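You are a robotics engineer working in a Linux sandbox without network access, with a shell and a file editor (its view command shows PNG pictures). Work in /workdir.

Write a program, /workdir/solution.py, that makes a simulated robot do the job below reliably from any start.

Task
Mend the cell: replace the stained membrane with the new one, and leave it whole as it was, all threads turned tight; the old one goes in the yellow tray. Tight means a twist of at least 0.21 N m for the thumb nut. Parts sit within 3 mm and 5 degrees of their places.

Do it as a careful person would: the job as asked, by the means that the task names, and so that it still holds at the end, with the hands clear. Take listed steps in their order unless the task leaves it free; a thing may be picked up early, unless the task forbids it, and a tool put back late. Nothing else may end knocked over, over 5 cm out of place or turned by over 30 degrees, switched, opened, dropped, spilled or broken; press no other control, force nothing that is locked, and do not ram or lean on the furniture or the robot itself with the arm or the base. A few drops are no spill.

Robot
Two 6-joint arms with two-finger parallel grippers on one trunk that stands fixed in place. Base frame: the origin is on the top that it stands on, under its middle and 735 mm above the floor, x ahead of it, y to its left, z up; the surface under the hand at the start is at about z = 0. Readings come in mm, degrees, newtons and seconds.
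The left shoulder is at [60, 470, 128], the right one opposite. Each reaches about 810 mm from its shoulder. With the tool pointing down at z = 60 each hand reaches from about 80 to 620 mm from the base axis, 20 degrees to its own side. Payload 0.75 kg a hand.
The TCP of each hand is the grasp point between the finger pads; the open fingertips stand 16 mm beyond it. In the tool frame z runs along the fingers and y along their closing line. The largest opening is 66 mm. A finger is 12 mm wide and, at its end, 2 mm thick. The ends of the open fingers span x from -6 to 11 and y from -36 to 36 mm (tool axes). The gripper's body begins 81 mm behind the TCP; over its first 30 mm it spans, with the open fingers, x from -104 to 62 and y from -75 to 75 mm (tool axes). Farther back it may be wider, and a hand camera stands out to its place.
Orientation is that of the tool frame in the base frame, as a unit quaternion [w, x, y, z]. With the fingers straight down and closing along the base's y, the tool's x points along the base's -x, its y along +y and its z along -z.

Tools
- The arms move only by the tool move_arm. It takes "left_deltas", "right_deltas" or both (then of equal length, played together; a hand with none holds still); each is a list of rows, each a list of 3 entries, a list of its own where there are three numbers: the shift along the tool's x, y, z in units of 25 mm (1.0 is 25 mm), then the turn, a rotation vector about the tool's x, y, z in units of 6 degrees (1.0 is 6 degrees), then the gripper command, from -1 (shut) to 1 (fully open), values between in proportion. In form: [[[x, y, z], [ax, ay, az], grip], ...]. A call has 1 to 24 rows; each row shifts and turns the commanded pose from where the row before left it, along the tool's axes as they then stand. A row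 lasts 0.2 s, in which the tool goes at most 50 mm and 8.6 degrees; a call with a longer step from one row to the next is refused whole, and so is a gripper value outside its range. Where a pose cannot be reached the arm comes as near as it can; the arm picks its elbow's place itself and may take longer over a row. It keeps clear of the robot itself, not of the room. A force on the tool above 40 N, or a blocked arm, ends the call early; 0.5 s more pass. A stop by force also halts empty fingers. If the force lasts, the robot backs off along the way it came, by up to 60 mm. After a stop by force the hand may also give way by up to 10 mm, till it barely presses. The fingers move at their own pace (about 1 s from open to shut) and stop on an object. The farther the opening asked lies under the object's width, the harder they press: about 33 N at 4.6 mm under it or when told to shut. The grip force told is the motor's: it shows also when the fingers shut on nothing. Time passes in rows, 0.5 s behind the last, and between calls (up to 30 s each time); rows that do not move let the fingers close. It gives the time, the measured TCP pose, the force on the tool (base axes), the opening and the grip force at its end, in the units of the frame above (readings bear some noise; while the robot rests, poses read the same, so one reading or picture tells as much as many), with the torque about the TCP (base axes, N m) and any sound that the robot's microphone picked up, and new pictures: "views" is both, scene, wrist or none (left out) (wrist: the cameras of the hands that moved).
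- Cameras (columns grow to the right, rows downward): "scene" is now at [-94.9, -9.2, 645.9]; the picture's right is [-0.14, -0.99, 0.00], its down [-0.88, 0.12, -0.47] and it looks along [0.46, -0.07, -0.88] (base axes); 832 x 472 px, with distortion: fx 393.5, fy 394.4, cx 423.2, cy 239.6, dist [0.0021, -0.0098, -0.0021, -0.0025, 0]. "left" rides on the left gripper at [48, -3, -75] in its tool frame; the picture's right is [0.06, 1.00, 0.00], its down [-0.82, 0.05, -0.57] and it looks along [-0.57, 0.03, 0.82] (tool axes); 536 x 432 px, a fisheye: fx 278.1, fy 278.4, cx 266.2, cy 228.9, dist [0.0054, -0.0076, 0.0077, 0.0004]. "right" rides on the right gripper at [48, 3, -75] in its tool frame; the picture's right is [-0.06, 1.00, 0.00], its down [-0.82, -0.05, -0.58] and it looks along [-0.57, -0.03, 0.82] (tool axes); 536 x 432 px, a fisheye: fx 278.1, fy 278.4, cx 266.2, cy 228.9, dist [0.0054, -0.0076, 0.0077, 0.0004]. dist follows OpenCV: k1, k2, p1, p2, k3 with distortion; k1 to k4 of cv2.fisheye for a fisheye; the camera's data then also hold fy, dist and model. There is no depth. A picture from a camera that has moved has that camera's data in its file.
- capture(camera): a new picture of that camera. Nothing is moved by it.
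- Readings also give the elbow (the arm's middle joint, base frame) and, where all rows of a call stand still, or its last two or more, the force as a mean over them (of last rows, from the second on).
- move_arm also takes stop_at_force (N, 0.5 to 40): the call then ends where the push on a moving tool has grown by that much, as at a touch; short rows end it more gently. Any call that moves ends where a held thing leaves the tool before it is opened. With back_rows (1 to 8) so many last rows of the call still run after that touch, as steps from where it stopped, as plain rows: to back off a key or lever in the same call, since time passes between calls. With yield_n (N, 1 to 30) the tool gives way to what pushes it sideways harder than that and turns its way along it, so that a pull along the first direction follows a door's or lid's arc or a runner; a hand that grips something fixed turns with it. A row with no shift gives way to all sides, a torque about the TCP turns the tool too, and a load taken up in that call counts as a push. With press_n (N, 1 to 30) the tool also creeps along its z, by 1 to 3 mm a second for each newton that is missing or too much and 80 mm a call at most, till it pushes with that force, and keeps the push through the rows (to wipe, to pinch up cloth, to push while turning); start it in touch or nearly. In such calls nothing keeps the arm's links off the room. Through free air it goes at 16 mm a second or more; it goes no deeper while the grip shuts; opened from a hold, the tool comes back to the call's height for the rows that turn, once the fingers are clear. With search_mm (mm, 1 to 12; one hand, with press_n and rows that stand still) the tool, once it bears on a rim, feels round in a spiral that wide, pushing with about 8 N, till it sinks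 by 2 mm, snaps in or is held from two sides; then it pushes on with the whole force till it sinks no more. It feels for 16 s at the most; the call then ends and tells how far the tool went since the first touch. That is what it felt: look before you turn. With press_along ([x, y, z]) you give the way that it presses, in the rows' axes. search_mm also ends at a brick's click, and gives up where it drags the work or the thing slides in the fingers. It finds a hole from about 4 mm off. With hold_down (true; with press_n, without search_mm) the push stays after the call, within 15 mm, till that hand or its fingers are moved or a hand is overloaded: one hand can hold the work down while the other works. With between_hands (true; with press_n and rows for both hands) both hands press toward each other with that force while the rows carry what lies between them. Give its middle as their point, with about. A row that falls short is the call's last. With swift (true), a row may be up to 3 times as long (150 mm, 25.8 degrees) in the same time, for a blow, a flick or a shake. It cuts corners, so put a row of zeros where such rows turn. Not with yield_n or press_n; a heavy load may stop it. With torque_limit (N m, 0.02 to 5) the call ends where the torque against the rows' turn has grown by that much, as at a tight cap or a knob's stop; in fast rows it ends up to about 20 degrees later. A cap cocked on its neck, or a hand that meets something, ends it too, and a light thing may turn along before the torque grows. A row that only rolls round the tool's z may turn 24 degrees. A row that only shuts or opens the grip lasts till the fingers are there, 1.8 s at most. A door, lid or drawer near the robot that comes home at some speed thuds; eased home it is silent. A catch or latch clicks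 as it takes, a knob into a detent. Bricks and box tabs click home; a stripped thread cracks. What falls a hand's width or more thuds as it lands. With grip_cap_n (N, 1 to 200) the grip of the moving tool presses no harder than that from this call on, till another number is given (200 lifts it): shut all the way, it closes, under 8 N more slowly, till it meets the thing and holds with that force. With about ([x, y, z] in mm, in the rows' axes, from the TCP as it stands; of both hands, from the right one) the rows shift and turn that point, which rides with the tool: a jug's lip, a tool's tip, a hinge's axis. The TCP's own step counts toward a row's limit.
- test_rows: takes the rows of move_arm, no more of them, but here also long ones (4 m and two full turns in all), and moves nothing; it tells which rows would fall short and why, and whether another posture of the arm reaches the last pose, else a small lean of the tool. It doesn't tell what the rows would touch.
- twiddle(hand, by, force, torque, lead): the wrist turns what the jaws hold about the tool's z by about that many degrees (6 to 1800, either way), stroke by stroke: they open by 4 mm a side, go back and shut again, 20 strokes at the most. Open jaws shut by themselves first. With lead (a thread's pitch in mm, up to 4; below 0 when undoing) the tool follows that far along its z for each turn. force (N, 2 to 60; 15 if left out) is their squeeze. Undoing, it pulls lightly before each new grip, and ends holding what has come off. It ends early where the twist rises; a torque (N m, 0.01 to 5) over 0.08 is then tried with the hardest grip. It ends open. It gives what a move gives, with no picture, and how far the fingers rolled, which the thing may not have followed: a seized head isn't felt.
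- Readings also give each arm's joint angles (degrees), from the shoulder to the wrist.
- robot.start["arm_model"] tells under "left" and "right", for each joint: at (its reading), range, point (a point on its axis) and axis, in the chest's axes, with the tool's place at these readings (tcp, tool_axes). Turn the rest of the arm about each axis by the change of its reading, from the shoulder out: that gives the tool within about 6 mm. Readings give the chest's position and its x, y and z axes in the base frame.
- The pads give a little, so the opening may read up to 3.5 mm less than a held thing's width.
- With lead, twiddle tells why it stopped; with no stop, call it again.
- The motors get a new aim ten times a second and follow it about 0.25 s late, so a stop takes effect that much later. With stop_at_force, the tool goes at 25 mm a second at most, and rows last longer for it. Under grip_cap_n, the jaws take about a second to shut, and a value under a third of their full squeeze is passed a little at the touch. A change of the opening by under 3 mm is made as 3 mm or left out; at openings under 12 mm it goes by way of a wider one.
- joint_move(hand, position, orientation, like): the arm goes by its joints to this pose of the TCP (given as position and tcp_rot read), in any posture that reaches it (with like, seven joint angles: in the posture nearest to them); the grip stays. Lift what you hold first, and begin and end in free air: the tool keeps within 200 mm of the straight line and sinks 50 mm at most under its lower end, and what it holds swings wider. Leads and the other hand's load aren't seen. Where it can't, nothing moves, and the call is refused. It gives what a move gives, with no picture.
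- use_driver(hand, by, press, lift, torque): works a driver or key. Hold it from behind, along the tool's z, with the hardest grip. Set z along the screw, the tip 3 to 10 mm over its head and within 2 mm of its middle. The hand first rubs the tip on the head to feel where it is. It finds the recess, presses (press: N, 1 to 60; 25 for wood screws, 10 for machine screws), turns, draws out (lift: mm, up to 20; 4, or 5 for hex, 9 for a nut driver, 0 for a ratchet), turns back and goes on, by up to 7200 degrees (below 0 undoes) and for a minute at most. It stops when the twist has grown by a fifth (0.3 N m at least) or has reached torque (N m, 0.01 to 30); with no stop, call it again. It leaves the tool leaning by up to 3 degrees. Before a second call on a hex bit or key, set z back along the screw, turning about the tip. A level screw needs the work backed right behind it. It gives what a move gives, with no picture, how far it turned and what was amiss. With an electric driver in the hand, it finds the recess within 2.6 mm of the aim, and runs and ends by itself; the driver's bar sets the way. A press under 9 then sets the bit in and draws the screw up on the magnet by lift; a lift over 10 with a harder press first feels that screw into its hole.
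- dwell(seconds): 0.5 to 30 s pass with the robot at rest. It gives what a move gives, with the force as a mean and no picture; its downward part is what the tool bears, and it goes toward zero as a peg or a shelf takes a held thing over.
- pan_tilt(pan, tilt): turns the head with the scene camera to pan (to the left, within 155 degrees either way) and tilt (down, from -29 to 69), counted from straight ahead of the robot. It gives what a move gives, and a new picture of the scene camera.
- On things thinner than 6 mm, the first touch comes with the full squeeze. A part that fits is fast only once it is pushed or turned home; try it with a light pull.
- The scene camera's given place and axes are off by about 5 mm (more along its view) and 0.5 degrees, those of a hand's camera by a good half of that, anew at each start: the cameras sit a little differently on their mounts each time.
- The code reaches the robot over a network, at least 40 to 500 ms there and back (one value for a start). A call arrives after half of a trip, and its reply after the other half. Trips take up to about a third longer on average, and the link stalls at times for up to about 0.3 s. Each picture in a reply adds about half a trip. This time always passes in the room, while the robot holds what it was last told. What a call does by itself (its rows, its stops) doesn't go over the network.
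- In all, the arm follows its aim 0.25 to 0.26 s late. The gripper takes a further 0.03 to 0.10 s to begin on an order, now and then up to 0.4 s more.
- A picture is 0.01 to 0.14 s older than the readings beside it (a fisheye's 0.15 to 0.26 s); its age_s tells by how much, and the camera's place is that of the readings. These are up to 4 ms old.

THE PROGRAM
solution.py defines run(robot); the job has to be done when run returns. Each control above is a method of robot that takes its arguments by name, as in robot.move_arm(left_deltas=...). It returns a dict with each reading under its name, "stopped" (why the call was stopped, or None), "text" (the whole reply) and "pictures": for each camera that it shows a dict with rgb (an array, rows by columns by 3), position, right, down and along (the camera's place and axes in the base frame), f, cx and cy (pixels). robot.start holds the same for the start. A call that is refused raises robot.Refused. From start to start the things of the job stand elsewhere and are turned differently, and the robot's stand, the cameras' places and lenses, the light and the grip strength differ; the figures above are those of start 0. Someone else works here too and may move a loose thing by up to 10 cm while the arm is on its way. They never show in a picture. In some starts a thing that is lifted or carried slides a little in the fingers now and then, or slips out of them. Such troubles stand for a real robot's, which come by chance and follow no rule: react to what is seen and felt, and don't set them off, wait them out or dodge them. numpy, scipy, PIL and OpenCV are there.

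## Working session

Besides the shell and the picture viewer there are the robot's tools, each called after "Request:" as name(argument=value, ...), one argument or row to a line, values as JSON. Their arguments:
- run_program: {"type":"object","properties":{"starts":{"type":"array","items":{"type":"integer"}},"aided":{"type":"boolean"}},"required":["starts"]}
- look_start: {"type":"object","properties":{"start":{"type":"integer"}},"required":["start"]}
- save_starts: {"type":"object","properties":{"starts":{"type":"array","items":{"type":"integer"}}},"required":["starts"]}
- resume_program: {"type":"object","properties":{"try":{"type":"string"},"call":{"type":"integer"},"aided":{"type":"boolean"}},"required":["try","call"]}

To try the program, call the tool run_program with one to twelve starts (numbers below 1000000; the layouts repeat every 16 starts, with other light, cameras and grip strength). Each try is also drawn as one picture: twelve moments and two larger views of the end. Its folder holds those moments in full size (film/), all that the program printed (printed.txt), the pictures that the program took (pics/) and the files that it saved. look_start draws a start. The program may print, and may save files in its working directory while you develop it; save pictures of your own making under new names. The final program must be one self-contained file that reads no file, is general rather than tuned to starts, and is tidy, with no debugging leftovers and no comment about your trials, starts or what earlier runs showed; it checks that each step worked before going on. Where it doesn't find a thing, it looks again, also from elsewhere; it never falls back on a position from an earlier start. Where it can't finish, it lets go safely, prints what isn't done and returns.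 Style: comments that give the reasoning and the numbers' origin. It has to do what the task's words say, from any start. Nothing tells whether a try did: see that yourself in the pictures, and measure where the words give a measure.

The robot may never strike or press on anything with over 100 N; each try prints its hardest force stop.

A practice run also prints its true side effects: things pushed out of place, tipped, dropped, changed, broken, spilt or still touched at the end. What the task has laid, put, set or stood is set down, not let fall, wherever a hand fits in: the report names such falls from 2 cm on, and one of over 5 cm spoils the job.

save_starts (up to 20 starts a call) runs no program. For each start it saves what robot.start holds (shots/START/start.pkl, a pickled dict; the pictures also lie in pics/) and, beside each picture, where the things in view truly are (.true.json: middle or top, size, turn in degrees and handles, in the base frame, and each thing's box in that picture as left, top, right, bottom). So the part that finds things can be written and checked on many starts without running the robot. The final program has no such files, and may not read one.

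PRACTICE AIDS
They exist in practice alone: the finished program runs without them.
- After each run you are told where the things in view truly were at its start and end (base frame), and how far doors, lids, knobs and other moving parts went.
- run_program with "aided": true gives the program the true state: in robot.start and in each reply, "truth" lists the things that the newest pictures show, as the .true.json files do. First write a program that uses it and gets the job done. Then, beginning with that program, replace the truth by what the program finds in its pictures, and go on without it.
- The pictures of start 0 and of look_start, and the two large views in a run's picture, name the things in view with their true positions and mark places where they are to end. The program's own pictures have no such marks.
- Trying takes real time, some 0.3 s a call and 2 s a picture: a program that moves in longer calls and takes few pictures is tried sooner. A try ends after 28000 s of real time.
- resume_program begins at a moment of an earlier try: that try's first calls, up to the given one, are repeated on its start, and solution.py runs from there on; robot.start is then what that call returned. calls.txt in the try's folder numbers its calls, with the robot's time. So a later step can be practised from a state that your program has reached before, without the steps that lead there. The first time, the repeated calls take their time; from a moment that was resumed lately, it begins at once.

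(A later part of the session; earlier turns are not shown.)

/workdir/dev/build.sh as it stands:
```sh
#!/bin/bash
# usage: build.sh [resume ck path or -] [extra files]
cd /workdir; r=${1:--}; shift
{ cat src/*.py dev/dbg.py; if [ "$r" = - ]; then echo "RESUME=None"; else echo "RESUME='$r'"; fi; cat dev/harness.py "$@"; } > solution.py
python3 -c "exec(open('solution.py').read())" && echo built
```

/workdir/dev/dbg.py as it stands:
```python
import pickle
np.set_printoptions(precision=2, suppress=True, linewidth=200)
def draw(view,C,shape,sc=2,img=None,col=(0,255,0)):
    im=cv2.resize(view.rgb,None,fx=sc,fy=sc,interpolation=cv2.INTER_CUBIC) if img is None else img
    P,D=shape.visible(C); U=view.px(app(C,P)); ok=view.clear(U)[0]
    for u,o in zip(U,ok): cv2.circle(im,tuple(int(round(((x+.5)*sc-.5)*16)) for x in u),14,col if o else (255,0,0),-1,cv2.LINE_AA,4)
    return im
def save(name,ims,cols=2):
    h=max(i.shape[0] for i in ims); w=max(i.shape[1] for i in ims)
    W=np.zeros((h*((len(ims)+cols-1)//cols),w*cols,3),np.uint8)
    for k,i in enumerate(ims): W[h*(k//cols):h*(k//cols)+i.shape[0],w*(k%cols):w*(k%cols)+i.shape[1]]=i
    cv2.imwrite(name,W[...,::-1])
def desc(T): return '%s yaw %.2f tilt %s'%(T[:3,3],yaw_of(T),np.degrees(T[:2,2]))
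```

```bash
cd /workdir; rm -rf src_044; cp -r src src_044; grep -v "lies [0-9]\.\| lies -" runs/044_start1018/log.txt | sed -n 1,45p | cut -c1-170; dev/build.sh - dev/x7.py
```

```text
[544 0] RECOVER after 
[545 1295]   jaws 51.7 -> 51.9 0.1 at [288.8 -30.4 140.5] F [-1.9 -4.5 -0.4] Mz -0.05
[548 1299]     lies 15.5 [266.99 -72.71   0.  ] yaw 0.01 tilt [0. 0.] 0 true [260.0, -73.0] z0.0 yaw -78.0 tilt 0
[548 1299]     lies 14.9 [267.09 -72.91   0.  ] yaw -0.01 tilt [0. 0.] 0 true [260.0, -73.0] z0.0 yaw -78.0 tilt 0
[548 1299]     lies 15.5 [267.01 -72.59   0.  ] yaw 0.03 tilt [0. 0.] 0 true [260.0, -73.0] z0.0 yaw -78.0 tilt 0
[548 1299]     lies 15.4 [267.13 -73.05   0.  ] yaw -0.04 tilt [0. 0.] 0 true [260.0, -73.0] z0.0 yaw -78.0 tilt 0
[550 1321]     lies 16.3 [267.39 -73.17   0.  ] yaw -0.00 tilt [0. 0.] 0 true [260.0, -73.0] z0.0 yaw -78.0 tilt 0
[550 1321]     lies 16.3 [267.44 -73.42   0.  ] yaw -0.02 tilt [0. 0.] 0 true [260.0, -73.0] z0.0 yaw -78.0 tilt 0
[550 1321]     lies 15.1 [ 126.05 -185.63    0.  ] yaw -0.04 tilt [0. 0.] 0 true [120.0, -186.0] z0.0 yaw -81.0 tilt 0
[550 1321]     lies 16.2 [267.41 -72.97   0.  ] yaw 0.02 tilt [0. 0.] 0 true [260.0, -73.0] z0.0 yaw -78.0 tilt 0
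[552 1352]   spot yellow tray 0.67 (0.32) [ 235.3 -299.3    0.2] yaw 89.9 z 0 true [230.0, -300.0] z0.0 yaw -90.0 tilt 0
[552 1352] STEP 13 screw on the first thumb nut
[554 1358]   spot first thumb nut 0.60 (0.00) [267.7 -73.4   3.1] yaw -0.0 z 0 true [260.0, -73.0] z0.0 yaw -78.0 tilt 0
[554 1358]   look thing OK q 0.71 n 51 chi 0 [-0.7 -0.5  0.1] [0. 0. 0.] [267.2 -72.7   0.1]
[554 1358]   turn_over 0 [267.22 -72.69   0.  ] yaw -89.97 tilt [0. 0.] to [126. -64.]
[556 1365]   look thing OK q 0.57 n 51 chi 1 [-1.2 -1.   2. ] [-0.2  2.   0. ] [266.  -73.6   2. ]
[560 1378]   settle True 3 err [ 0.9 -0.1  1.1] [ 0.1 -0.2  0. ] trim [-3.7  0.3  0.9] [ 0.2  0.2 -0. ]
[561 1380]   jaws 0 -> 26.4 33.4 at [264.3 -73.6  24.1] F [ 1.4  4.2 -0.9] Mz -0.02
[565 1393]   settle True 1 err [-1.1 -0.3  0.4] [-0.1  0.3 -0.1] trim [-3.7  0.3  0.9] [ 0.2  0.2 -0. ]
[567 1398]   jaws 50 -> 50.5 0.0 at [128.1 -65.3  23. ] F [-0.6 -1.6  0.3] Mz 0.0
[570 1402]     lies 19.2 [126.6 -60.6   0. ] yaw -0.01 tilt [0. 0.] 0 true [119.0, -62.0] z0.0 yaw 50.0 tilt 0
[570 1402]     lies 19.7 [ 126.24 -186.08    0.  ] yaw -0.08 tilt [0. 0.] 0 true [120.0, -186.0] z0.0 yaw -81.0 tilt 0
[572 1417]     lies 18.6 [126.96 -60.82   0.  ] yaw -0.02 tilt [0. 0.] 0 true [119.0, -62.0] z0.0 yaw 50.0 tilt 0
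[572 1417]     lies 18.4 [ 126.59 -186.15    0.  ] yaw -0.19 tilt [0. 0.] 0 true [120.0, -186.0] z0.0 yaw -81.0 tilt 0
[572 1417]     lies 13.4 [132.88  37.5   18.  ] yaw 98.87 tilt [0. 0.] 46 true [119.0, -62.0] z0.0 yaw 50.0 tilt 0
[574 1435]   spot first thumb nut 0.81 (0.17) [126.2 -60.5   0. ] yaw 0.1 z 0 true [119.0, -62.0] z0.0 yaw 50.0 tilt 0
[574 1435]   look thing OK q 0.83 n 50 chi 0 [-0.8 -0.1 -0. ] [-0.  -0.1 -0. ] [126.7 -61.   -0. ]
[576 1440]   look thing OK q 0.81 n 50 chi 0 [-0.3 -0.2 -0.3] [ 0.   0.1 -0. ] [126.9 -61.3  -0.2]
[578 1443]   look thing OK q 0.73 n 50 chi 1 [-0.1 -0.  -0.3] [ 0.1  0.1 -0. ] [127.  -61.4  -0.3]
[581 1452]   settle True 2 err [-0.  -0.4  0.2] [ 0.  -0.1  0. ] trim [-5.6  0.8  1.6] [ 0.2  0.6 -0.2]
[582 1453]   jaws 0 -> 26.6 32.9 at [128.  -61.1  22.5] F [1.  5.9 0.3] Mz 0.05
[584 1456]   measure first thumb nut OK q 0.71 m 0.00 [-0.2  0.1 -1.2] [-0.6 -0.6 -0. ] at [127.9 -61.6  35.2] true [120.0, -62.0] z36.0 yaw 50.0 tilt 0
[586 1460]   measure first thumb nut OK q 0.74 m 0.00 [-0.  -0.  -0.2] [-0.2 -0.1 -0. ] at [317.2   6.9 116.1] true [309.0, 6.0] z117.0 yaw 52.0 tilt 0
[586 1460]   look cell OK q 0.63 n 50 chi 7 [ 0.2  0.7 -1. ] [ 0.  0. -0.] [316.7 -64.3  -0.9]
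[592 1479]   settle True 5 err [ 0.4 -0.   0.3] [ 0.1 -0.1  0. ] trim [-3.7  0.   5.3] [ 0.5 -0.1 -0.1]
[593 1482]     play 12 held [-1.7  0.8 93.7] [ 0.2  0.5 -0. ] F [ 6.3 10.7  2.5] M [-0.05  0.09  0.  ]
[594 1485]     play 12 held [-0.1  1.1 91.6] [ 0.2  0.1 -0. ] F [0.6 0.  1. ] M [0.13 0.04 0.04]
[594 1485]   shake 91.5 [0. 0.]
[596 1493]   roll 191 -> 164.2 at [317.3 -13.5 115.3] F [4.3 7.2 1.8] Mz 0.12 open 26.6
[597 1495]   jaws 40 -> 39.5 0.1 at [316.4 -14.  115.3] F [-0.8 -2.1 -2.5] Mz 0.15
[598 1498]   roll -329 -> -163.6 at [316.8 -13.4 115.6] F [1.5 3.1 0.3] Mz -0.08 open 39.5
[599 1500]   jaws 0 -> 26.8 32.7 at [317.5 -12.8 115.5] F [5.8 8.3 1.5] Mz -0.08
[600 1507]   roll 330 -> 165.4 at [317.3 -12.8 114.6] F [1.7 1.1 0.5] Mz 0.16 open 26.8
[601 1508]   rise 20.0 -> 0.2
[602 1510]   rise -19.0 -> -0.1
built
```

Request:
run_program(
  starts=[1012,1014,1020,1024,1025,1026,1027,1029,1031,1032,1033,1037],
  aided=true,
)

```text
start 1012: the program ran to its end; ended at 1506 s after 637 calls; force stops 0; side effects: none; picture: runs/045_start1012/film.png
truly, at the start (base frame, mm): new membrane middle [223.0, 315.0, 21.0], turned -102.0 degrees; seal frame middle [310.0, 35.0, 51.0], turned -90.0 degrees; feed spacer middle [310.0, 35.0, 57.0], turned -90.0 degrees; cover block middle [310.0, 35.0, 69.0], turned -90.0 degrees; clamp plate middle [310.0, 35.0, 81.0], turned -90.0 degrees; thumb nut middle [310.0, 87.0, 93.0], turned -90.0 degrees; thumb nut middle [310.0, -17.0, 93.0], turned -90.0 degrees; stained membrane middle [310.0, 35.0, 45.0], turned -90.0 degrees; yellow tray inside top [230.0, -200.0, 4.0], turned -90.0 degrees; cell leaflet middle [504.0, 35.0, 133.0], turned -90.0 degrees; tray middle [230.0, -200.0,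 14.0], turned -90.0 degrees; membrane rest middle [223.0, 315.0, 9.0], turned -102.0 degrees; model leaflet middle [620.0, -291.0, 133.0], turned 0.0 degrees; box leaflet middle [620.0, 362.0, 133.0], turned -180.0 degrees; oxygen stem middle [319.0, -500.0, 53.0], turned 90.0 degrees; oxygen stem middle [382.0, -500.0, 53.0], turned 90.0 degrees
truly, at the end (base frame, mm): new membrane middle [309.0, 36.0, 45.0], turned -90.0 degrees; seal frame middle [309.0, 36.0, 51.0], turned -90.0 degrees; feed spacer middle [310.0, 35.0, 57.0], turned -90.0 degrees; cover block middle [310.0, 35.0, 69.0], turned -90.0 degrees; clamp plate middle [310.0, 35.0, 81.0], turned -90.0 degrees; thumb nut middle [310.0, 87.0, 93.0], turned -175.0 degrees; thumb nut middle [310.0, -17.0, 93.0], turned 162.0 degrees; stained membrane middle [232.0, -187.0, 7.0], turned -91.0 degrees; yellow tray inside top [230.0, -200.0, 4.0], turned -90.0 degrees; membrane rest middle [223.0, 315.0, 9.0], turned -102.0 degrees; oxygen stem middle [255.0, -500.0, 53.0], turned 90.0 degrees; oxygen stem middle [319.0, -500.0, 53.0], turned 90.0 degrees; tray middle [230.0, -200.0, 14.0], turned -90.0 degrees; oxygen stem middle [382.0, -500.0, 53.0], turned 90.0 degrees; spacer tube middle [252.0, -580.0, 44.0], turned 0.0 degrees; spacer tube middle [301.0, -580.0, 44.0], turned 0.0 degrees
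truly, parts that move: brown sample box right front ear turns from 90 (shut) to 0 (open) degrees: -0 at the start, -0 to -0 on the way, -0 at the end; brown sample box inner wall turns from 90 (shut) to 0 (open) degrees: 0 at the start, 0 to 0 on the way, 0 at the end
[258] s7 LET GO of stained membrane at [305.  33.  86.].
[344] s9 LET GO of seal frame at [316. 150. 122.].
[637] s18 The cell is mended.

start 1014: the program ran to its end; ended at 1511 s after 666 calls; force stops 0; side effects: none; picture: runs/045_start1014/film.png
truly, at the start (base frame, mm): new membrane middle [246.0, 262.0, 21.0], turned -94.0 degrees; seal frame middle [310.0, 35.0, 51.0], turned -90.0 degrees; feed spacer middle [310.0, 35.0, 57.0], turned -90.0 degrees; cover block middle [310.0, 35.0, 69.0], turned -90.0 degrees; clamp plate middle [310.0, 35.0, 81.0], turned -90.0 degrees; thumb nut middle [310.0, 87.0, 93.0], turned -90.0 degrees; thumb nut middle [310.0, -17.0, 93.0], turned -90.0 degrees; stained membrane middle [310.0, 35.0, 45.0], turned -90.0 degrees; yellow tray inside top [230.0, -200.0, 4.0], turned -90.0 degrees; cell leaflet middle [481.0, 36.0, 133.0], turned -92.0 degrees; tray middle [230.0, -200.0, 14.0], turned -90.0 degrees; membrane rest middle [246.0, 262.0, 9.0], turned -94.0 degrees; model leaflet middle [620.0, -291.0, 133.0], turned 0.0 degrees; oxygen stem middle [318.0, -500.0, 53.0], turned 90.0 degrees; box leaflet middle [620.0, 361.0, 133.0], turned -180.0 degrees; oxygen stem middle [382.0, -500.0, 53.0], turned 90.0 degrees
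truly, at the end (base frame, mm): new membrane middle [309.0, 36.0, 45.0], turned -90.0 degrees; seal frame middle [310.0, 36.0, 51.0], turned -90.0 degrees; feed spacer middle [310.0, 36.0, 57.0], turned -90.0 degrees; cover block middle [310.0, 36.0, 69.0], turned -90.0 degrees; clamp plate middle [310.0, 34.0, 81.0], turned -90.0 degrees; thumb nut middle [310.0, 87.0, 93.0], turned -180.0 degrees; thumb nut middle [310.0, -17.0, 93.0], turned -106.0 degrees; stained membrane middle [230.0, -192.0, 7.0], turned -90.0 degrees; yellow tray inside top [230.0, -200.0, 4.0], turned -90.0 degrees; oxygen stem middle [255.0, -500.0, 53.0], turned 90.0 degrees; membrane rest middle [246.0, 262.0, 9.0], turned -94.0 degrees; oxygen stem middle [318.0, -500.0, 53.0], turned 90.0 degrees; tray middle [230.0, -200.0, 14.0], turned -90.0 degrees; oxygen stem middle [382.0, -500.0, 53.0], turned 90.0 degrees; spacer tube middle [252.0, -580.0, 44.0], turned 0.0 degrees; spacer tube middle [301.0, -580.0, 44.0], turned 0.0 degrees
truly, parts that move: brown sample box right front ear turns from 90 (shut) to 0 (open) degrees: -0 at the start, -0 to -0 on the way, -0 at the end; brown sample box inner wall turns from 90 (shut) to 0 (open) degrees: 0 at the start, 0 to 0 on the way, 0 at the end
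[139] s2 LET GO of second thumb nut at [212. -62.  34.].
[181] s3 LET GO of clamp plate at [312.  35. 112.].
[294] s7 LET GO of stained membrane at [312.  36.  89.].
[666] s18 The cell is mended.

start 1020: the program ran to its end; ended at 1537 s after 687 calls; force stops 0; side effects: none; picture: runs/045_start1020/film.png
truly, at the start (base frame, mm): new membrane middle [113.0, 222.0, 21.0], turned -122.0 degrees; seal frame middle [310.0, 85.0, 51.0], turned -90.0 degrees; feed spacer middle [310.0, 85.0, 57.0], turned -90.0 degrees; cover block middle [310.0, 85.0, 69.0], turned -90.0 degrees; clamp plate middle [310.0, 85.0, 81.0], turned -90.0 degrees; thumb nut middle [310.0, 137.0, 93.0], turned -90.0 degrees; thumb nut middle [310.0, 33.0, 93.0], turned -90.0 degrees; stained membrane middle [310.0, 85.0, 45.0], turned -90.0 degrees; yellow tray inside top [230.0, -150.0, 4.0], turned -90.0 degrees; tray middle [230.0, -150.0, 14.0], turned -90.0 degrees; cell leaflet middle [529.0, 86.0, 133.0], turned -90.0 degrees; membrane rest middle [113.0, 222.0, 9.0], turned -122.0 degrees; model leaflet middle [620.0, -241.0, 133.0], turned 0.0 degrees; oxygen stem middle [255.0, -450.0, 53.0], turned 90.0 degrees; oxygen stem middle [319.0, -450.0, 53.0], turned 90.0 degrees; oxygen stem middle [382.0, -450.0, 53.0], turned 90.0 degrees
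truly, at the end (base frame, mm): new membrane middle [311.0, 84.0, 45.0], turned -90.0 degrees; seal frame middle [309.0, 85.0, 51.0], turned -90.0 degrees; feed spacer middle [310.0, 86.0, 57.0], turned -90.0 degrees; cover block middle [309.0, 85.0, 69.0], turned -90.0 degrees; clamp plate middle [309.0, 86.0, 81.0], turned -90.0 degrees; thumb nut middle [310.0, 137.0, 93.0], turned 176.0 degrees; thumb nut middle [310.0, 33.0, 93.0], turned 170.0 degrees; stained membrane middle [228.0, -145.0, 7.0], turned -90.0 degrees; yellow tray inside top [231.0, -148.0, 4.0], turned -90.0 degrees; oxygen stem middle [255.0, -450.0, 53.0], turned 90.0 degrees; oxygen stem middle [319.0, -450.0, 53.0], turned 90.0 degrees; oxygen stem middle [382.0, -450.0, 53.0], turned 90.0 degrees; membrane rest middle [113.0, 222.0, 9.0], turned -122.0 degrees; spacer tube middle [252.0, -530.0, 44.0], turned 0.0 degrees; spacer tube middle [301.0, -530.0, 44.0], turned 0.0 degrees; tray middle [231.0, -148.0, 14.0], turned -90.0 degrees
[130] s2 LET GO of second thumb nut at [145.  13. 115.].
[144] s2 the second thumb nut has been moved.
[468] s12 LET GO of clamp plate at [327. 279.  21.].
[687] s18 The cell is mended.

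start 1024: the program ran to its end; ended at 1594 s after 656 calls; force stops 0; side effects: none; picture: runs/045_start1024/film.png
truly, at the start (base frame, mm): new membrane middle [153.0, 152.0, 21.0], turned -56.0 degrees; seal frame middle [310.0, -65.0, 51.0], turned -90.0 degrees; feed spacer middle [310.0, -65.0, 57.0], turned -90.0 degrees; cover block middle [310.0, -65.0, 69.0], turned -90.0 degrees; clamp plate middle [310.0, -65.0, 81.0], turned -90.0 degrees; thumb nut middle [310.0, -13.0, 93.0], turned -90.0 degrees; thumb nut middle [310.0, -117.0, 93.0], turned -90.0 degrees; stained membrane middle [310.0, -65.0, 45.0], turned -90.0 degrees; yellow tray inside top [230.0, -300.0, 4.0], turned -90.0 degrees; cell leaflet middle [488.0, -63.0, 133.0], turned -89.0 degrees; membrane rest middle [153.0, 152.0, 9.0], turned -56.0 degrees; tray middle [230.0, -300.0, 14.0], turned -90.0 degrees; box leaflet middle [620.0, 262.0, 133.0], turned -180.0 degrees; oxygen stem middle [319.0, -600.0, 53.0], turned 90.0 degrees; oxygen stem middle [255.0, -600.0, 53.0], turned 90.0 degrees; oxygen stem middle [382.0, -600.0, 53.0], turned 90.0 degrees
truly, at the end (base frame, mm): new membrane middle [310.0, -66.0, 45.0], turned -90.0 degrees; seal frame middle [310.0, -65.0, 51.0], turned -90.0 degrees; feed spacer middle [310.0, -66.0, 57.0], turned -90.0 degrees; cover block middle [310.0, -65.0, 69.0], turned -90.0 degrees; clamp plate middle [310.0, -65.0, 81.0], turned -90.0 degrees; thumb nut middle [310.0, -13.0, 93.0], turned 49.0 degrees; thumb nut middle [310.0, -117.0, 93.0], turned -112.0 degrees; stained membrane middle [229.0, -291.0, 7.0], turned -90.0 degrees; yellow tray inside top [227.0, -298.0, 4.0], turned -90.0 degrees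; tray middle [227.0, -298.0, 14.0], turned -90.0 degrees; desiccant pot middle [300.0, 470.0, 10.0], turned 175.0 degrees; membrane rest middle [153.0, 152.0, 9.0], turned -56.0 degrees; oxygen stem middle [255.0, -600.0, 53.0], turned 90.0 degrees; oxygen stem middle [319.0, -600.0, 53.0], turned 90.0 degrees; oxygen stem middle [382.0, -600.0, 53.0], turned 90.0 degrees; brown sample box right front ear middle [456.0, 415.0, 2.0], turned to -0.0 degrees (shut 90.0, open 0.0)
truly, parts that move: brown sample box right front ear turns from 90 (shut) to 0 (open) degrees: -0 at the start, -0 to -0 on the way, -0 at the end; brown sample box inner wall turns from 90 (shut) to 0 (open) degrees: 0 at the start, 0 to 0 on the way, 0 at the end; brown sample box wall top turns from 90 (shut) to 0 (open) degrees: -0 at the start, -0 to -0 on the way, -0 at the end
[193] s5 LET GO of feed spacer at [310. -66. 105.].
[303] s8 LET GO of new membrane at [209. -55.  16.].
[450] s12 LET GO of clamp plate at [120. -88.  90.].
[460] s12 the clamp plate has been moved.
[469] s12 drag right clamp plate 0 [  80. -129.] -> [  80. -156.]
[656] s18 The cell is mended.

start 1025: the simulator could not run this start; take another

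start 1026: the program ran to its end; ended at 1636 s after 697 calls; force stops 0; side effects: none; picture: runs/045_start1026/film.png
truly, at the start (base frame, mm): new membrane middle [132.0, 50.0, 21.0], turned -59.0 degrees; seal frame middle [310.0, -65.0, 51.0], turned -90.0 degrees; feed spacer middle [310.0, -65.0, 57.0], turned -90.0 degrees; cover block middle [310.0, -65.0, 69.0], turned -90.0 degrees; clamp plate middle [310.0, -65.0, 81.0], turned -90.0 degrees; thumb nut middle [310.0, -13.0, 93.0], turned -90.0 degrees; thumb nut middle [310.0, -117.0, 93.0], turned -90.0 degrees; stained membrane middle [310.0, -65.0, 45.0], turned -90.0 degrees; yellow tray inside top [230.0, -300.0, 4.0], turned -90.0 degrees; brown sample box inner wall middle [403.0, 520.0, 2.0], turned to 0.0 degrees (shut 90.0, open 0.0); brown sample box wall top middle [430.0, 520.0, 2.0], turned to -0.0 degrees (shut 90.0, open 0.0); desiccant pot middle [300.0, 470.0, 10.0], turned 175.0 degrees; brown sample box front wall middle [457.0, 520.0, 2.0], turned to -0.0 degrees (shut 90.0, open 0.0); brown sample box right front ear middle [456.0, 415.0, 2.0], turned to -0.0 degrees (shut 90.0, open 0.0); tray middle [230.0, -300.0, 14.0], turned -90.0 degrees; powder tin middle [300.0, 590.0, 10.0], turned -170.0 degrees
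truly, at the end (base frame, mm): new membrane middle [309.0, -66.0, 45.0], turned -90.0 degrees; seal frame middle [310.0, -65.0, 51.0], turned -90.0 degrees; feed spacer middle [310.0, -64.0, 57.0], turned -90.0 degrees; cover block middle [311.0, -64.0, 69.0], turned -90.0 degrees; clamp plate middle [310.0, -65.0, 81.0], turned -90.0 degrees; thumb nut middle [310.0, -13.0, 93.0], turned -135.0 degrees; thumb nut middle [310.0, -117.0, 93.0], turned -134.0 degrees; stained membrane middle [233.0, -294.0, 7.0], turned -91.0 degrees; yellow tray inside top [230.0, -300.0, 4.0], turned -90.0 degrees; tray middle [230.0, -300.0, 14.0], turned -90.0 degrees; desiccant pot middle [300.0, 470.0, 10.0], turned 175.0 degrees; oxygen stem middle [255.0, -600.0, 53.0], turned 90.0 degrees; oxygen stem middle [319.0, -600.0, 53.0], turned 90.0 degrees; brown sample box right front ear middle [456.0, 415.0, 2.0], turned to -0.0 degrees (shut 90.0, open 0.0); powder tin middle [300.0, 590.0, 10.0], turned -170.0 degrees; oxygen stem middle [382.0, -600.0, 53.0], turned 90.0 degrees
truly, parts that move: brown sample box inner wall turns from 90 (shut) to 0 (open) degrees: 0 at the start, 0 to 0 on the way, 0 at the end; brown sample box wall top turns from 90 (shut) to 0 (open) degrees: -0 at the start, -0 to -0 on the way, -0 at the end; brown sample box front wall turns from 90 (shut) to 0 (open) degrees: -0 at the start, -0 to -0 on the way, -0 at the end; brown sample box right front ear turns from 90 (shut) to 0 (open) degrees: -0 at the start, -0 to -0 on the way, -0 at the end
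[148] s3 stopped in row 6 (right hand): the held thing left the tool.
[232] s6 LET GO of seal frame at [306. -64. 117.].
[247] s6 stopped in row 8 (right hand): the held thing left the tool.
[291] s7 LET GO of stained membrane at [296. -87. 114.].
[340] s8 LET GO of new membrane at [129.  50.  30.].
[463] s11 stopped in row 8 (right hand): the held thing left the tool.
[697] s18 The cell is mended.

start 1027: the program ran to its end; ended at 1468 s after 660 calls; force stops 0; side effects: none; picture: runs/045_start1027/film.png
truly, at the start (base frame, mm): new membrane middle [215.0, 335.0, 21.0], turned -109.0 degrees; seal frame middle [260.0, 85.0, 51.0], turned -90.0 degrees; feed spacer middle [260.0, 85.0, 57.0], turned -90.0 degrees; cover block middle [260.0, 85.0, 69.0], turned -90.0 degrees; clamp plate middle [260.0, 85.0, 81.0], turned -90.0 degrees; thumb nut middle [260.0, 137.0, 93.0], turned -90.0 degrees; thumb nut middle [260.0, 33.0, 93.0], turned -90.0 degrees; stained membrane middle [260.0, 85.0, 45.0], turned -90.0 degrees; yellow tray inside top [180.0, -150.0, 4.0], turned -90.0 degrees; box leaflet middle [571.0, 411.0, 133.0], turned -180.0 degrees; oxygen stem middle [332.0, -450.0, 53.0], turned 90.0 degrees; oxygen stem middle [268.0, -450.0, 53.0], turned 90.0 degrees; oxygen stem middle [395.0, -450.0, 53.0], turned 90.0 degrees; oxygen stem middle [205.0, -450.0, 53.0], turned 90.0 degrees; titanium ball middle [300.0, -530.0, 49.0], turned 0.0 degrees; spacer tube middle [349.0, -530.0, 44.0], turned 0.0 degrees
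truly, at the end (base frame, mm): new membrane middle [259.0, 85.0, 45.0], turned -90.0 degrees; seal frame middle [259.0, 85.0, 51.0], turned -90.0 degrees; feed spacer middle [260.0, 85.0, 57.0], turned -90.0 degrees; cover block middle [259.0, 85.0, 69.0], turned -90.0 degrees; clamp plate middle [259.0, 85.0, 81.0], turned -90.0 degrees; thumb nut middle [260.0, 137.0, 93.0], turned -176.0 degrees; thumb nut middle [260.0, 33.0, 93.0], turned -166.0 degrees; stained membrane middle [177.0, -143.0, 7.0], turned -90.0 degrees; yellow tray inside top [176.0, -149.0, 4.0], turned -90.0 degrees; oxygen stem middle [205.0, -450.0, 53.0], turned 90.0 degrees; oxygen stem middle [268.0, -450.0, 53.0], turned 90.0 degrees; membrane rest middle [215.0, 335.0, 9.0], turned -109.0 degrees; oxygen stem middle [332.0, -450.0, 53.0], turned 90.0 degrees; spacer tube middle [202.0, -530.0, 44.0], turned 0.0 degrees; oxygen stem middle [395.0, -450.0, 53.0], turned 90.0 degrees; spacer tube middle [251.0, -530.0, 44.0], turned 0.0 degrees
truly, parts that move: brown sample box right front ear turns from 90 (shut) to 0 (open) degrees: -0 at the start, -0 to -0 on the way, -0 at the end
[148] s3 LET GO of clamp plate at [263.  81. 101.].
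[238] s6 stopped in row 4 (left hand): the held thing left the tool.
[299] s7 drag right stained membrane 0 [165.  55.] -> [150.  56.]
[660] s18 The cell is mended.

start 1029: the program ran to its end; ended at 1745 s after 657 calls; force stops 0; side effects: none; picture: runs/045_start1029/film.png
truly, at the start (base frame, mm): new membrane middle [84.0, 194.0, 21.0], turned -127.0 degrees; seal frame middle [260.0, -15.0, 51.0], turned -90.0 degrees; feed spacer middle [260.0, -15.0, 57.0], turned -90.0 degrees; cover block middle [260.0, -15.0, 69.0], turned -90.0 degrees; clamp plate middle [260.0, -15.0, 81.0], turned -90.0 degrees; thumb nut middle [260.0, 37.0, 93.0], turned -90.0 degrees; thumb nut middle [260.0, -67.0, 93.0], turned -90.0 degrees; stained membrane middle [260.0, -15.0, 45.0], turned -90.0 degrees; yellow tray inside top [180.0, -250.0, 4.0], turned -90.0 degrees; cell leaflet middle [424.0, -14.0, 133.0], turned -92.0 degrees; tray middle [180.0, -250.0, 14.0], turned -90.0 degrees; box leaflet middle [570.0, 312.0, 133.0], turned -180.0 degrees; membrane rest middle [84.0, 194.0, 9.0], turned -127.0 degrees; model leaflet middle [570.0, -341.0, 133.0], turned 0.0 degrees; oxygen stem middle [332.0, -550.0, 53.0], turned 90.0 degrees; oxygen stem middle [269.0, -550.0, 53.0], turned 90.0 degrees
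truly, at the end (base frame, mm): new membrane middle [259.0, -14.0, 45.0], turned -90.0 degrees; seal frame middle [260.0, -15.0, 51.0], turned -90.0 degrees; feed spacer middle [260.0, -16.0, 57.0], turned -90.0 degrees; cover block middle [260.0, -15.0, 69.0], turned -90.0 degrees; clamp plate middle [260.0, -15.0, 81.0], turned -90.0 degrees; thumb nut middle [260.0, 37.0, 93.0], turned 175.0 degrees; thumb nut middle [260.0, -67.0, 93.0], turned -129.0 degrees; stained membrane middle [181.0, -242.0, 7.0], turned -90.0 degrees; yellow tray inside top [180.0, -250.0, 4.0], turned -90.0 degrees; tray middle [180.0, -250.0, 14.0], turned -90.0 degrees; oxygen stem middle [205.0, -550.0, 53.0], turned 90.0 degrees; oxygen stem middle [269.0, -550.0, 53.0], turned 90.0 degrees; membrane rest middle [84.0, 194.0, 9.0], turned -127.0 degrees; desiccant pot middle [250.0, 520.0, 10.0], turned 175.0 degrees; oxygen stem middle [332.0, -550.0, 53.0], turned 90.0 degrees; oxygen stem middle [395.0, -550.0, 53.0], turned 90.0 degrees
truly, parts that move: brown sample box right front ear turns from 90 (shut) to 0 (open) degrees: -0 at the start, -0 to -0 on the way, -0 at the end; brown sample box inner wall turns from 90 (shut) to 0 (open) degrees: 0 at the start, 0 to 0 on the way, 0 at the end; brown sample box wall top turns from 90 (shut) to 0 (open) degrees: -0 at the start, -0 to -0 on the way, -0 at the end
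[164] s3 LET GO of clamp plate at [260. -16. 100.].
[182] s3 the fingers do not get down beside the clamp plate.
[380] s10 LET GO of feed spacer at [161. -11.  64.].
[657] s18 The cell is mended.

start 1031: the program ran to its end; ended at 1610 s after 678 calls; force stops 0; side effects: none; picture: runs/045_start1031/film.png
truly, at the start (base frame, mm): new membrane middle [162.0, 220.0, 21.0], turned -77.0 degrees; seal frame middle [260.0, 35.0, 51.0], turned -90.0 degrees; feed spacer middle [260.0, 35.0, 57.0], turned -90.0 degrees; cover block middle [260.0, 35.0, 69.0], turned -90.0 degrees; clamp plate middle [260.0, 35.0, 81.0], turned -90.0 degrees; thumb nut middle [260.0, 87.0, 93.0], turned -90.0 degrees; thumb nut middle [260.0, -17.0, 93.0], turned -90.0 degrees; stained membrane middle [260.0, 35.0, 45.0], turned -90.0 degrees; yellow tray inside top [180.0, -200.0, 4.0], turned -90.0 degrees; cell leaflet middle [454.0, 35.0, 133.0], turned -90.0 degrees; membrane rest middle [162.0, 220.0, 9.0], turned -77.0 degrees; box leaflet middle [570.0, 361.0, 133.0], turned -180.0 degrees; tray middle [180.0, -200.0, 14.0], turned -90.0 degrees; model leaflet middle [570.0, -291.0, 133.0], turned 0.0 degrees; brown sample box right front ear middle [406.0, 514.0, 2.0], turned to -0.0 degrees (shut 90.0, open 0.0); brown sample box right side middle [508.0, 514.0, 2.0], turned to -0.0 degrees (shut 90.0, open 0.0)
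truly, at the end (base frame, mm): new membrane middle [259.0, 35.0, 45.0], turned -90.0 degrees; seal frame middle [260.0, 36.0, 51.0], turned -90.0 degrees; feed spacer middle [260.0, 36.0, 57.0], turned -90.0 degrees; cover block middle [259.0, 36.0, 69.0], turned -90.0 degrees; clamp plate middle [259.0, 36.0, 81.0], turned -90.0 degrees; thumb nut middle [260.0, 87.0, 93.0], turned -6.0 degrees; thumb nut middle [260.0, -17.0, 93.0], turned -136.0 degrees; stained membrane middle [177.0, -197.0, 7.0], turned -88.0 degrees; yellow tray inside top [180.0, -200.0, 4.0], turned -90.0 degrees; oxygen stem middle [205.0, -500.0, 53.0], turned 90.0 degrees; oxygen stem middle [268.0, -500.0, 53.0], turned 90.0 degrees; membrane rest middle [162.0, 220.0, 9.0], turned -77.0 degrees; tray middle [180.0, -200.0, 14.0], turned -90.0 degrees; oxygen stem middle [332.0, -500.0, 53.0], turned 90.0 degrees; oxygen stem middle [395.0, -500.0, 53.0], turned 90.0 degrees; spacer tube middle [202.0, -580.0, 44.0], turned 0.0 degrees
truly, parts that move: brown sample box right front ear turns from 90 (shut) to 0 (open) degrees: -0 at the start, -0 to -0 on the way, -0 at the end; brown sample box right side turns from 90 (shut) to 0 (open) degrees: -0 at the start, -0 to -0 on the way, -0 at the end; brown sample box inner wall turns from 90 (shut) to 0 (open) degrees: 0 at the start, 0 to 0 on the way, 0 at the end
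[222] s5 LET GO of feed spacer at [163.  35.  37.].
[291] s7 stopped in row 5 (right hand): the held thing left the tool.
[478] s13 LET GO of first thumb nut at [263. 208.  38.].
[678] s18 The cell is mended.

start 1032: the program ran to its end; ended at 1594 s after 663 calls; force stops 0; side effects: none; picture: runs/045_start1032/film.png
truly, at the start (base frame, mm): new membrane middle [185.0, 268.0, 21.0], turned -68.0 degrees; seal frame middle [310.0, 35.0, 51.0], turned -90.0 degrees; feed spacer middle [310.0, 35.0, 57.0], turned -90.0 degrees; cover block middle [310.0, 35.0, 69.0], turned -90.0 degrees; clamp plate middle [310.0, 35.0, 81.0], turned -90.0 degrees; thumb nut middle [310.0, 87.0, 93.0], turned -90.0 degrees; thumb nut middle [310.0, -17.0, 93.0], turned -90.0 degrees; stained membrane middle [310.0, 35.0, 45.0], turned -90.0 degrees; yellow tray inside top [230.0, -200.0, 4.0], turned -90.0 degrees; cell leaflet middle [504.0, 35.0, 133.0], turned -90.0 degrees; tray middle [230.0, -200.0, 14.0], turned -90.0 degrees; membrane rest middle [185.0, 268.0, 9.0], turned -68.0 degrees; model leaflet middle [620.0, -291.0, 133.0], turned 0.0 degrees; box leaflet middle [620.0, 361.0, 133.0], turned -180.0 degrees; oxygen stem middle [318.0, -500.0, 53.0], turned 90.0 degrees; oxygen stem middle [382.0, -500.0, 53.0], turned 90.0 degrees
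truly, at the end (base frame, mm): new membrane middle [309.0, 36.0, 45.0], turned -90.0 degrees; seal frame middle [309.0, 36.0, 51.0], turned -90.0 degrees; feed spacer middle [310.0, 35.0, 57.0], turned -90.0 degrees; cover block middle [310.0, 36.0, 69.0], turned -90.0 degrees; clamp plate middle [309.0, 36.0, 81.0], turned -90.0 degrees; thumb nut middle [310.0, 87.0, 93.0], turned 176.0 degrees; thumb nut middle [310.0, -17.0, 93.0], turned -114.0 degrees; stained membrane middle [231.0, -195.0, 7.0], turned -90.0 degrees; yellow tray inside top [230.0, -200.0, 4.0], turned -90.0 degrees; oxygen stem middle [255.0, -500.0, 53.0], turned 90.0 degrees; membrane rest middle [185.0, 268.0, 9.0], turned -68.0 degrees; oxygen stem middle [318.0, -500.0, 53.0], turned 90.0 degrees; tray middle [230.0, -200.0, 14.0], turned -90.0 degrees; oxygen stem middle [382.0, -500.0, 53.0], turned 90.0 degrees; spacer tube middle [252.0, -580.0, 44.0], turned 0.0 degrees; spacer tube middle [301.0, -580.0, 44.0], turned 0.0 degrees
truly, parts that move: brown sample box right front ear turns from 90 (shut) to 0 (open) degrees: -0 at the start, -0 to -0 on the way, -0 at the end; brown sample box inner wall turns from 90 (shut) to 0 (open) degrees: 0 at the start, 0 to 0 on the way, 0 at the end
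[161] s3 LET GO of clamp plate at [307.  34.  93.].
[242] s6 LET GO of seal frame at [307.  35.  94.].
[402] s10 LET GO of feed spacer at [308. 218.  53.].
[663] s18 The cell is mended.

start 1033: the program ran to its end; ended at 1561 s after 653 calls; force stops 0; side effects: none; picture: runs/045_start1033/film.png
truly, at the start (base frame, mm): new membrane middle [306.0, 328.0, 21.0], turned -112.0 degrees; seal frame middle [310.0, 35.0, 51.0], turned -90.0 degrees; feed spacer middle [310.0, 35.0, 57.0], turned -90.0 degrees; cover block middle [310.0, 35.0, 69.0], turned -90.0 degrees; clamp plate middle [310.0, 35.0, 81.0], turned -90.0 degrees; thumb nut middle [310.0, 87.0, 93.0], turned -90.0 degrees; thumb nut middle [310.0, -17.0, 93.0], turned -90.0 degrees; stained membrane middle [310.0, 35.0, 45.0], turned -90.0 degrees; yellow tray inside top [197.0, 75.0, 4.0], turned -94.0 degrees; membrane rest middle [306.0, 328.0, 9.0], turned -112.0 degrees; cell leaflet middle [504.0, 35.0, 133.0], turned -90.0 degrees; tray middle [197.0, 75.0, 14.0], turned -94.0 degrees; box leaflet middle [620.0, 361.0, 133.0], turned -180.0 degrees; brown sample box right front ear middle [456.0, 514.0, 2.0], turned to -0.0 degrees (shut 90.0, open 0.0); desiccant pot middle [300.0, 570.0, 10.0], turned 175.0 degrees; brown sample box right side middle [558.0, 514.0, 2.0], turned to -0.0 degrees (shut 90.0, open 0.0)
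truly, at the end (base frame, mm): new membrane middle [311.0, 35.0, 45.0], turned -90.0 degrees; seal frame middle [310.0, 36.0, 51.0], turned -90.0 degrees; feed spacer middle [310.0, 36.0, 57.0], turned -90.0 degrees; cover block middle [309.0, 35.0, 69.0], turned -90.0 degrees; clamp plate middle [310.0, 36.0, 81.0], turned -90.0 degrees; thumb nut middle [310.0, 87.0, 93.0], turned -175.0 degrees; thumb nut middle [310.0, -17.0, 93.0], turned -116.0 degrees; stained membrane middle [198.0, 68.0, 7.0], turned -94.0 degrees; yellow tray inside top [197.0, 74.0, 4.0], turned -94.0 degrees; oxygen stem middle [255.0, -500.0, 53.0], turned 90.0 degrees; oxygen stem middle [318.0, -500.0, 53.0], turned 90.0 degrees; membrane rest middle [306.0, 328.0, 9.0], turned -112.0 degrees; oxygen stem middle [382.0, -500.0, 53.0], turned 90.0 degrees; spacer tube middle [252.0, -580.0, 44.0], turned 0.0 degrees; spacer tube middle [301.0, -580.0, 44.0], turned 0.0 degrees; oxygen stem middle [445.0, -500.0, 53.0], turned 90.0 degrees
truly, parts that move: brown sample box right front ear turns from 90 (shut) to 0 (open) degrees: -0 at the start, -0 to -0 on the way, -0 at the end; brown sample box right side turns from 90 (shut) to 0 (open) degrees: -0 at the start, -0 to -0 on the way, -0 at the end; brown sample box inner wall turns from 90 (shut) to 0 (open) degrees: 0 at the start, 0 to 0 on the way, 0 at the end
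[159] s3 LET GO of clamp plate at [305.  36. 117.].
[248] s6 LET GO of seal frame at [306.  36.  77.].
[452] s12 stopped in row 4 (left hand): the held thing left the tool.
[653] s18 The cell is mended.

start 1037: the program ran to its end; ended at 1488 s after 652 calls; force stops 0; side effects: none; picture: runs/045_start1037/film.png
truly, at the start (base frame, mm): new membrane middle [295.0, 264.0, 21.0], turned -80.0 degrees; seal frame middle [310.0, -15.0, 51.0], turned -90.0 degrees; feed spacer middle [310.0, -15.0, 57.0], turned -90.0 degrees; cover block middle [310.0, -15.0, 69.0], turned -90.0 degrees; clamp plate middle [310.0, -15.0, 81.0], turned -90.0 degrees; thumb nut middle [310.0, 37.0, 93.0], turned -90.0 degrees; thumb nut middle [310.0, -67.0, 93.0], turned -90.0 degrees; stained membrane middle [310.0, -15.0, 45.0], turned -90.0 degrees; yellow tray inside top [230.0, -250.0, 4.0], turned -90.0 degrees; tray middle [230.0, -250.0, 14.0], turned -90.0 degrees; membrane rest middle [295.0, 264.0, 9.0], turned -80.0 degrees; cell leaflet middle [504.0, -15.0, 133.0], turned -90.0 degrees; box leaflet middle [620.0, 311.0, 133.0], turned -180.0 degrees; model leaflet middle [620.0, -341.0, 133.0], turned 0.0 degrees; oxygen stem middle [318.0, -550.0, 53.0], turned 90.0 degrees; brown sample box right front ear middle [456.0, 464.0, 2.0], turned to -0.0 degrees (shut 90.0, open 0.0)
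truly, at the end (base frame, mm): new membrane middle [310.0, -14.0, 45.0], turned -90.0 degrees; seal frame middle [310.0, -16.0, 51.0], turned -90.0 degrees; feed spacer middle [309.0, -16.0, 57.0], turned -90.0 degrees; cover block middle [310.0, -15.0, 69.0], turned -90.0 degrees; clamp plate middle [310.0, -15.0, 81.0], turned -90.0 degrees; thumb nut middle [310.0, 37.0, 93.0], turned -165.0 degrees; thumb nut middle [310.0, -67.0, 93.0], turned -106.0 degrees; stained membrane middle [229.0, -243.0, 7.0], turned -90.0 degrees; yellow tray inside top [226.0, -249.0, 4.0], turned -90.0 degrees; tray middle [226.0, -249.0, 14.0], turned -90.0 degrees; membrane rest middle [295.0, 264.0, 9.0], turned -80.0 degrees; oxygen stem middle [255.0, -550.0, 53.0], turned 90.0 degrees; oxygen stem middle [318.0, -550.0, 53.0], turned 90.0 degrees; desiccant pot middle [300.0, 520.0, 10.0], turned 175.0 degrees; oxygen stem middle [382.0, -550.0, 53.0], turned 90.0 degrees; spacer tube middle [252.0, -630.0, 44.0], turned 0.0 degrees
truly, parts that move: brown sample box right front ear turns from 90 (shut) to 0 (open) degrees: -0 at the start, -0 to -0 on the way, -0 at the end; brown sample box inner wall turns from 90 (shut) to 0 (open) degrees: 0 at the start, 0 to 0 on the way, 0 at the end; brown sample box wall top turns from 90 (shut) to 0 (open) degrees: -0 at the start, -0 to -0 on the way, -0 at the end; brown sample box front wall turns from 90 (shut) to 0 (open) degrees: -0 at the start, -0 to -0 on the way, -0 at the end
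[160] s3 LET GO of clamp plate at [180. -16. 113.].
[173] s3 drag right clamp plate 0 [238. -14.] -> [154. -18.]
[175] s3 the clamp plate has not come free.
[188] s3 drag right clamp plate 0 [189. -29.] -> [160. -24.]
[190] s3 the clamp plate has not come free.
[202] s3 drag right clamp plate 0 [172. -27.] -> [152. -28.]
[652] s18 The cell is mended.
```

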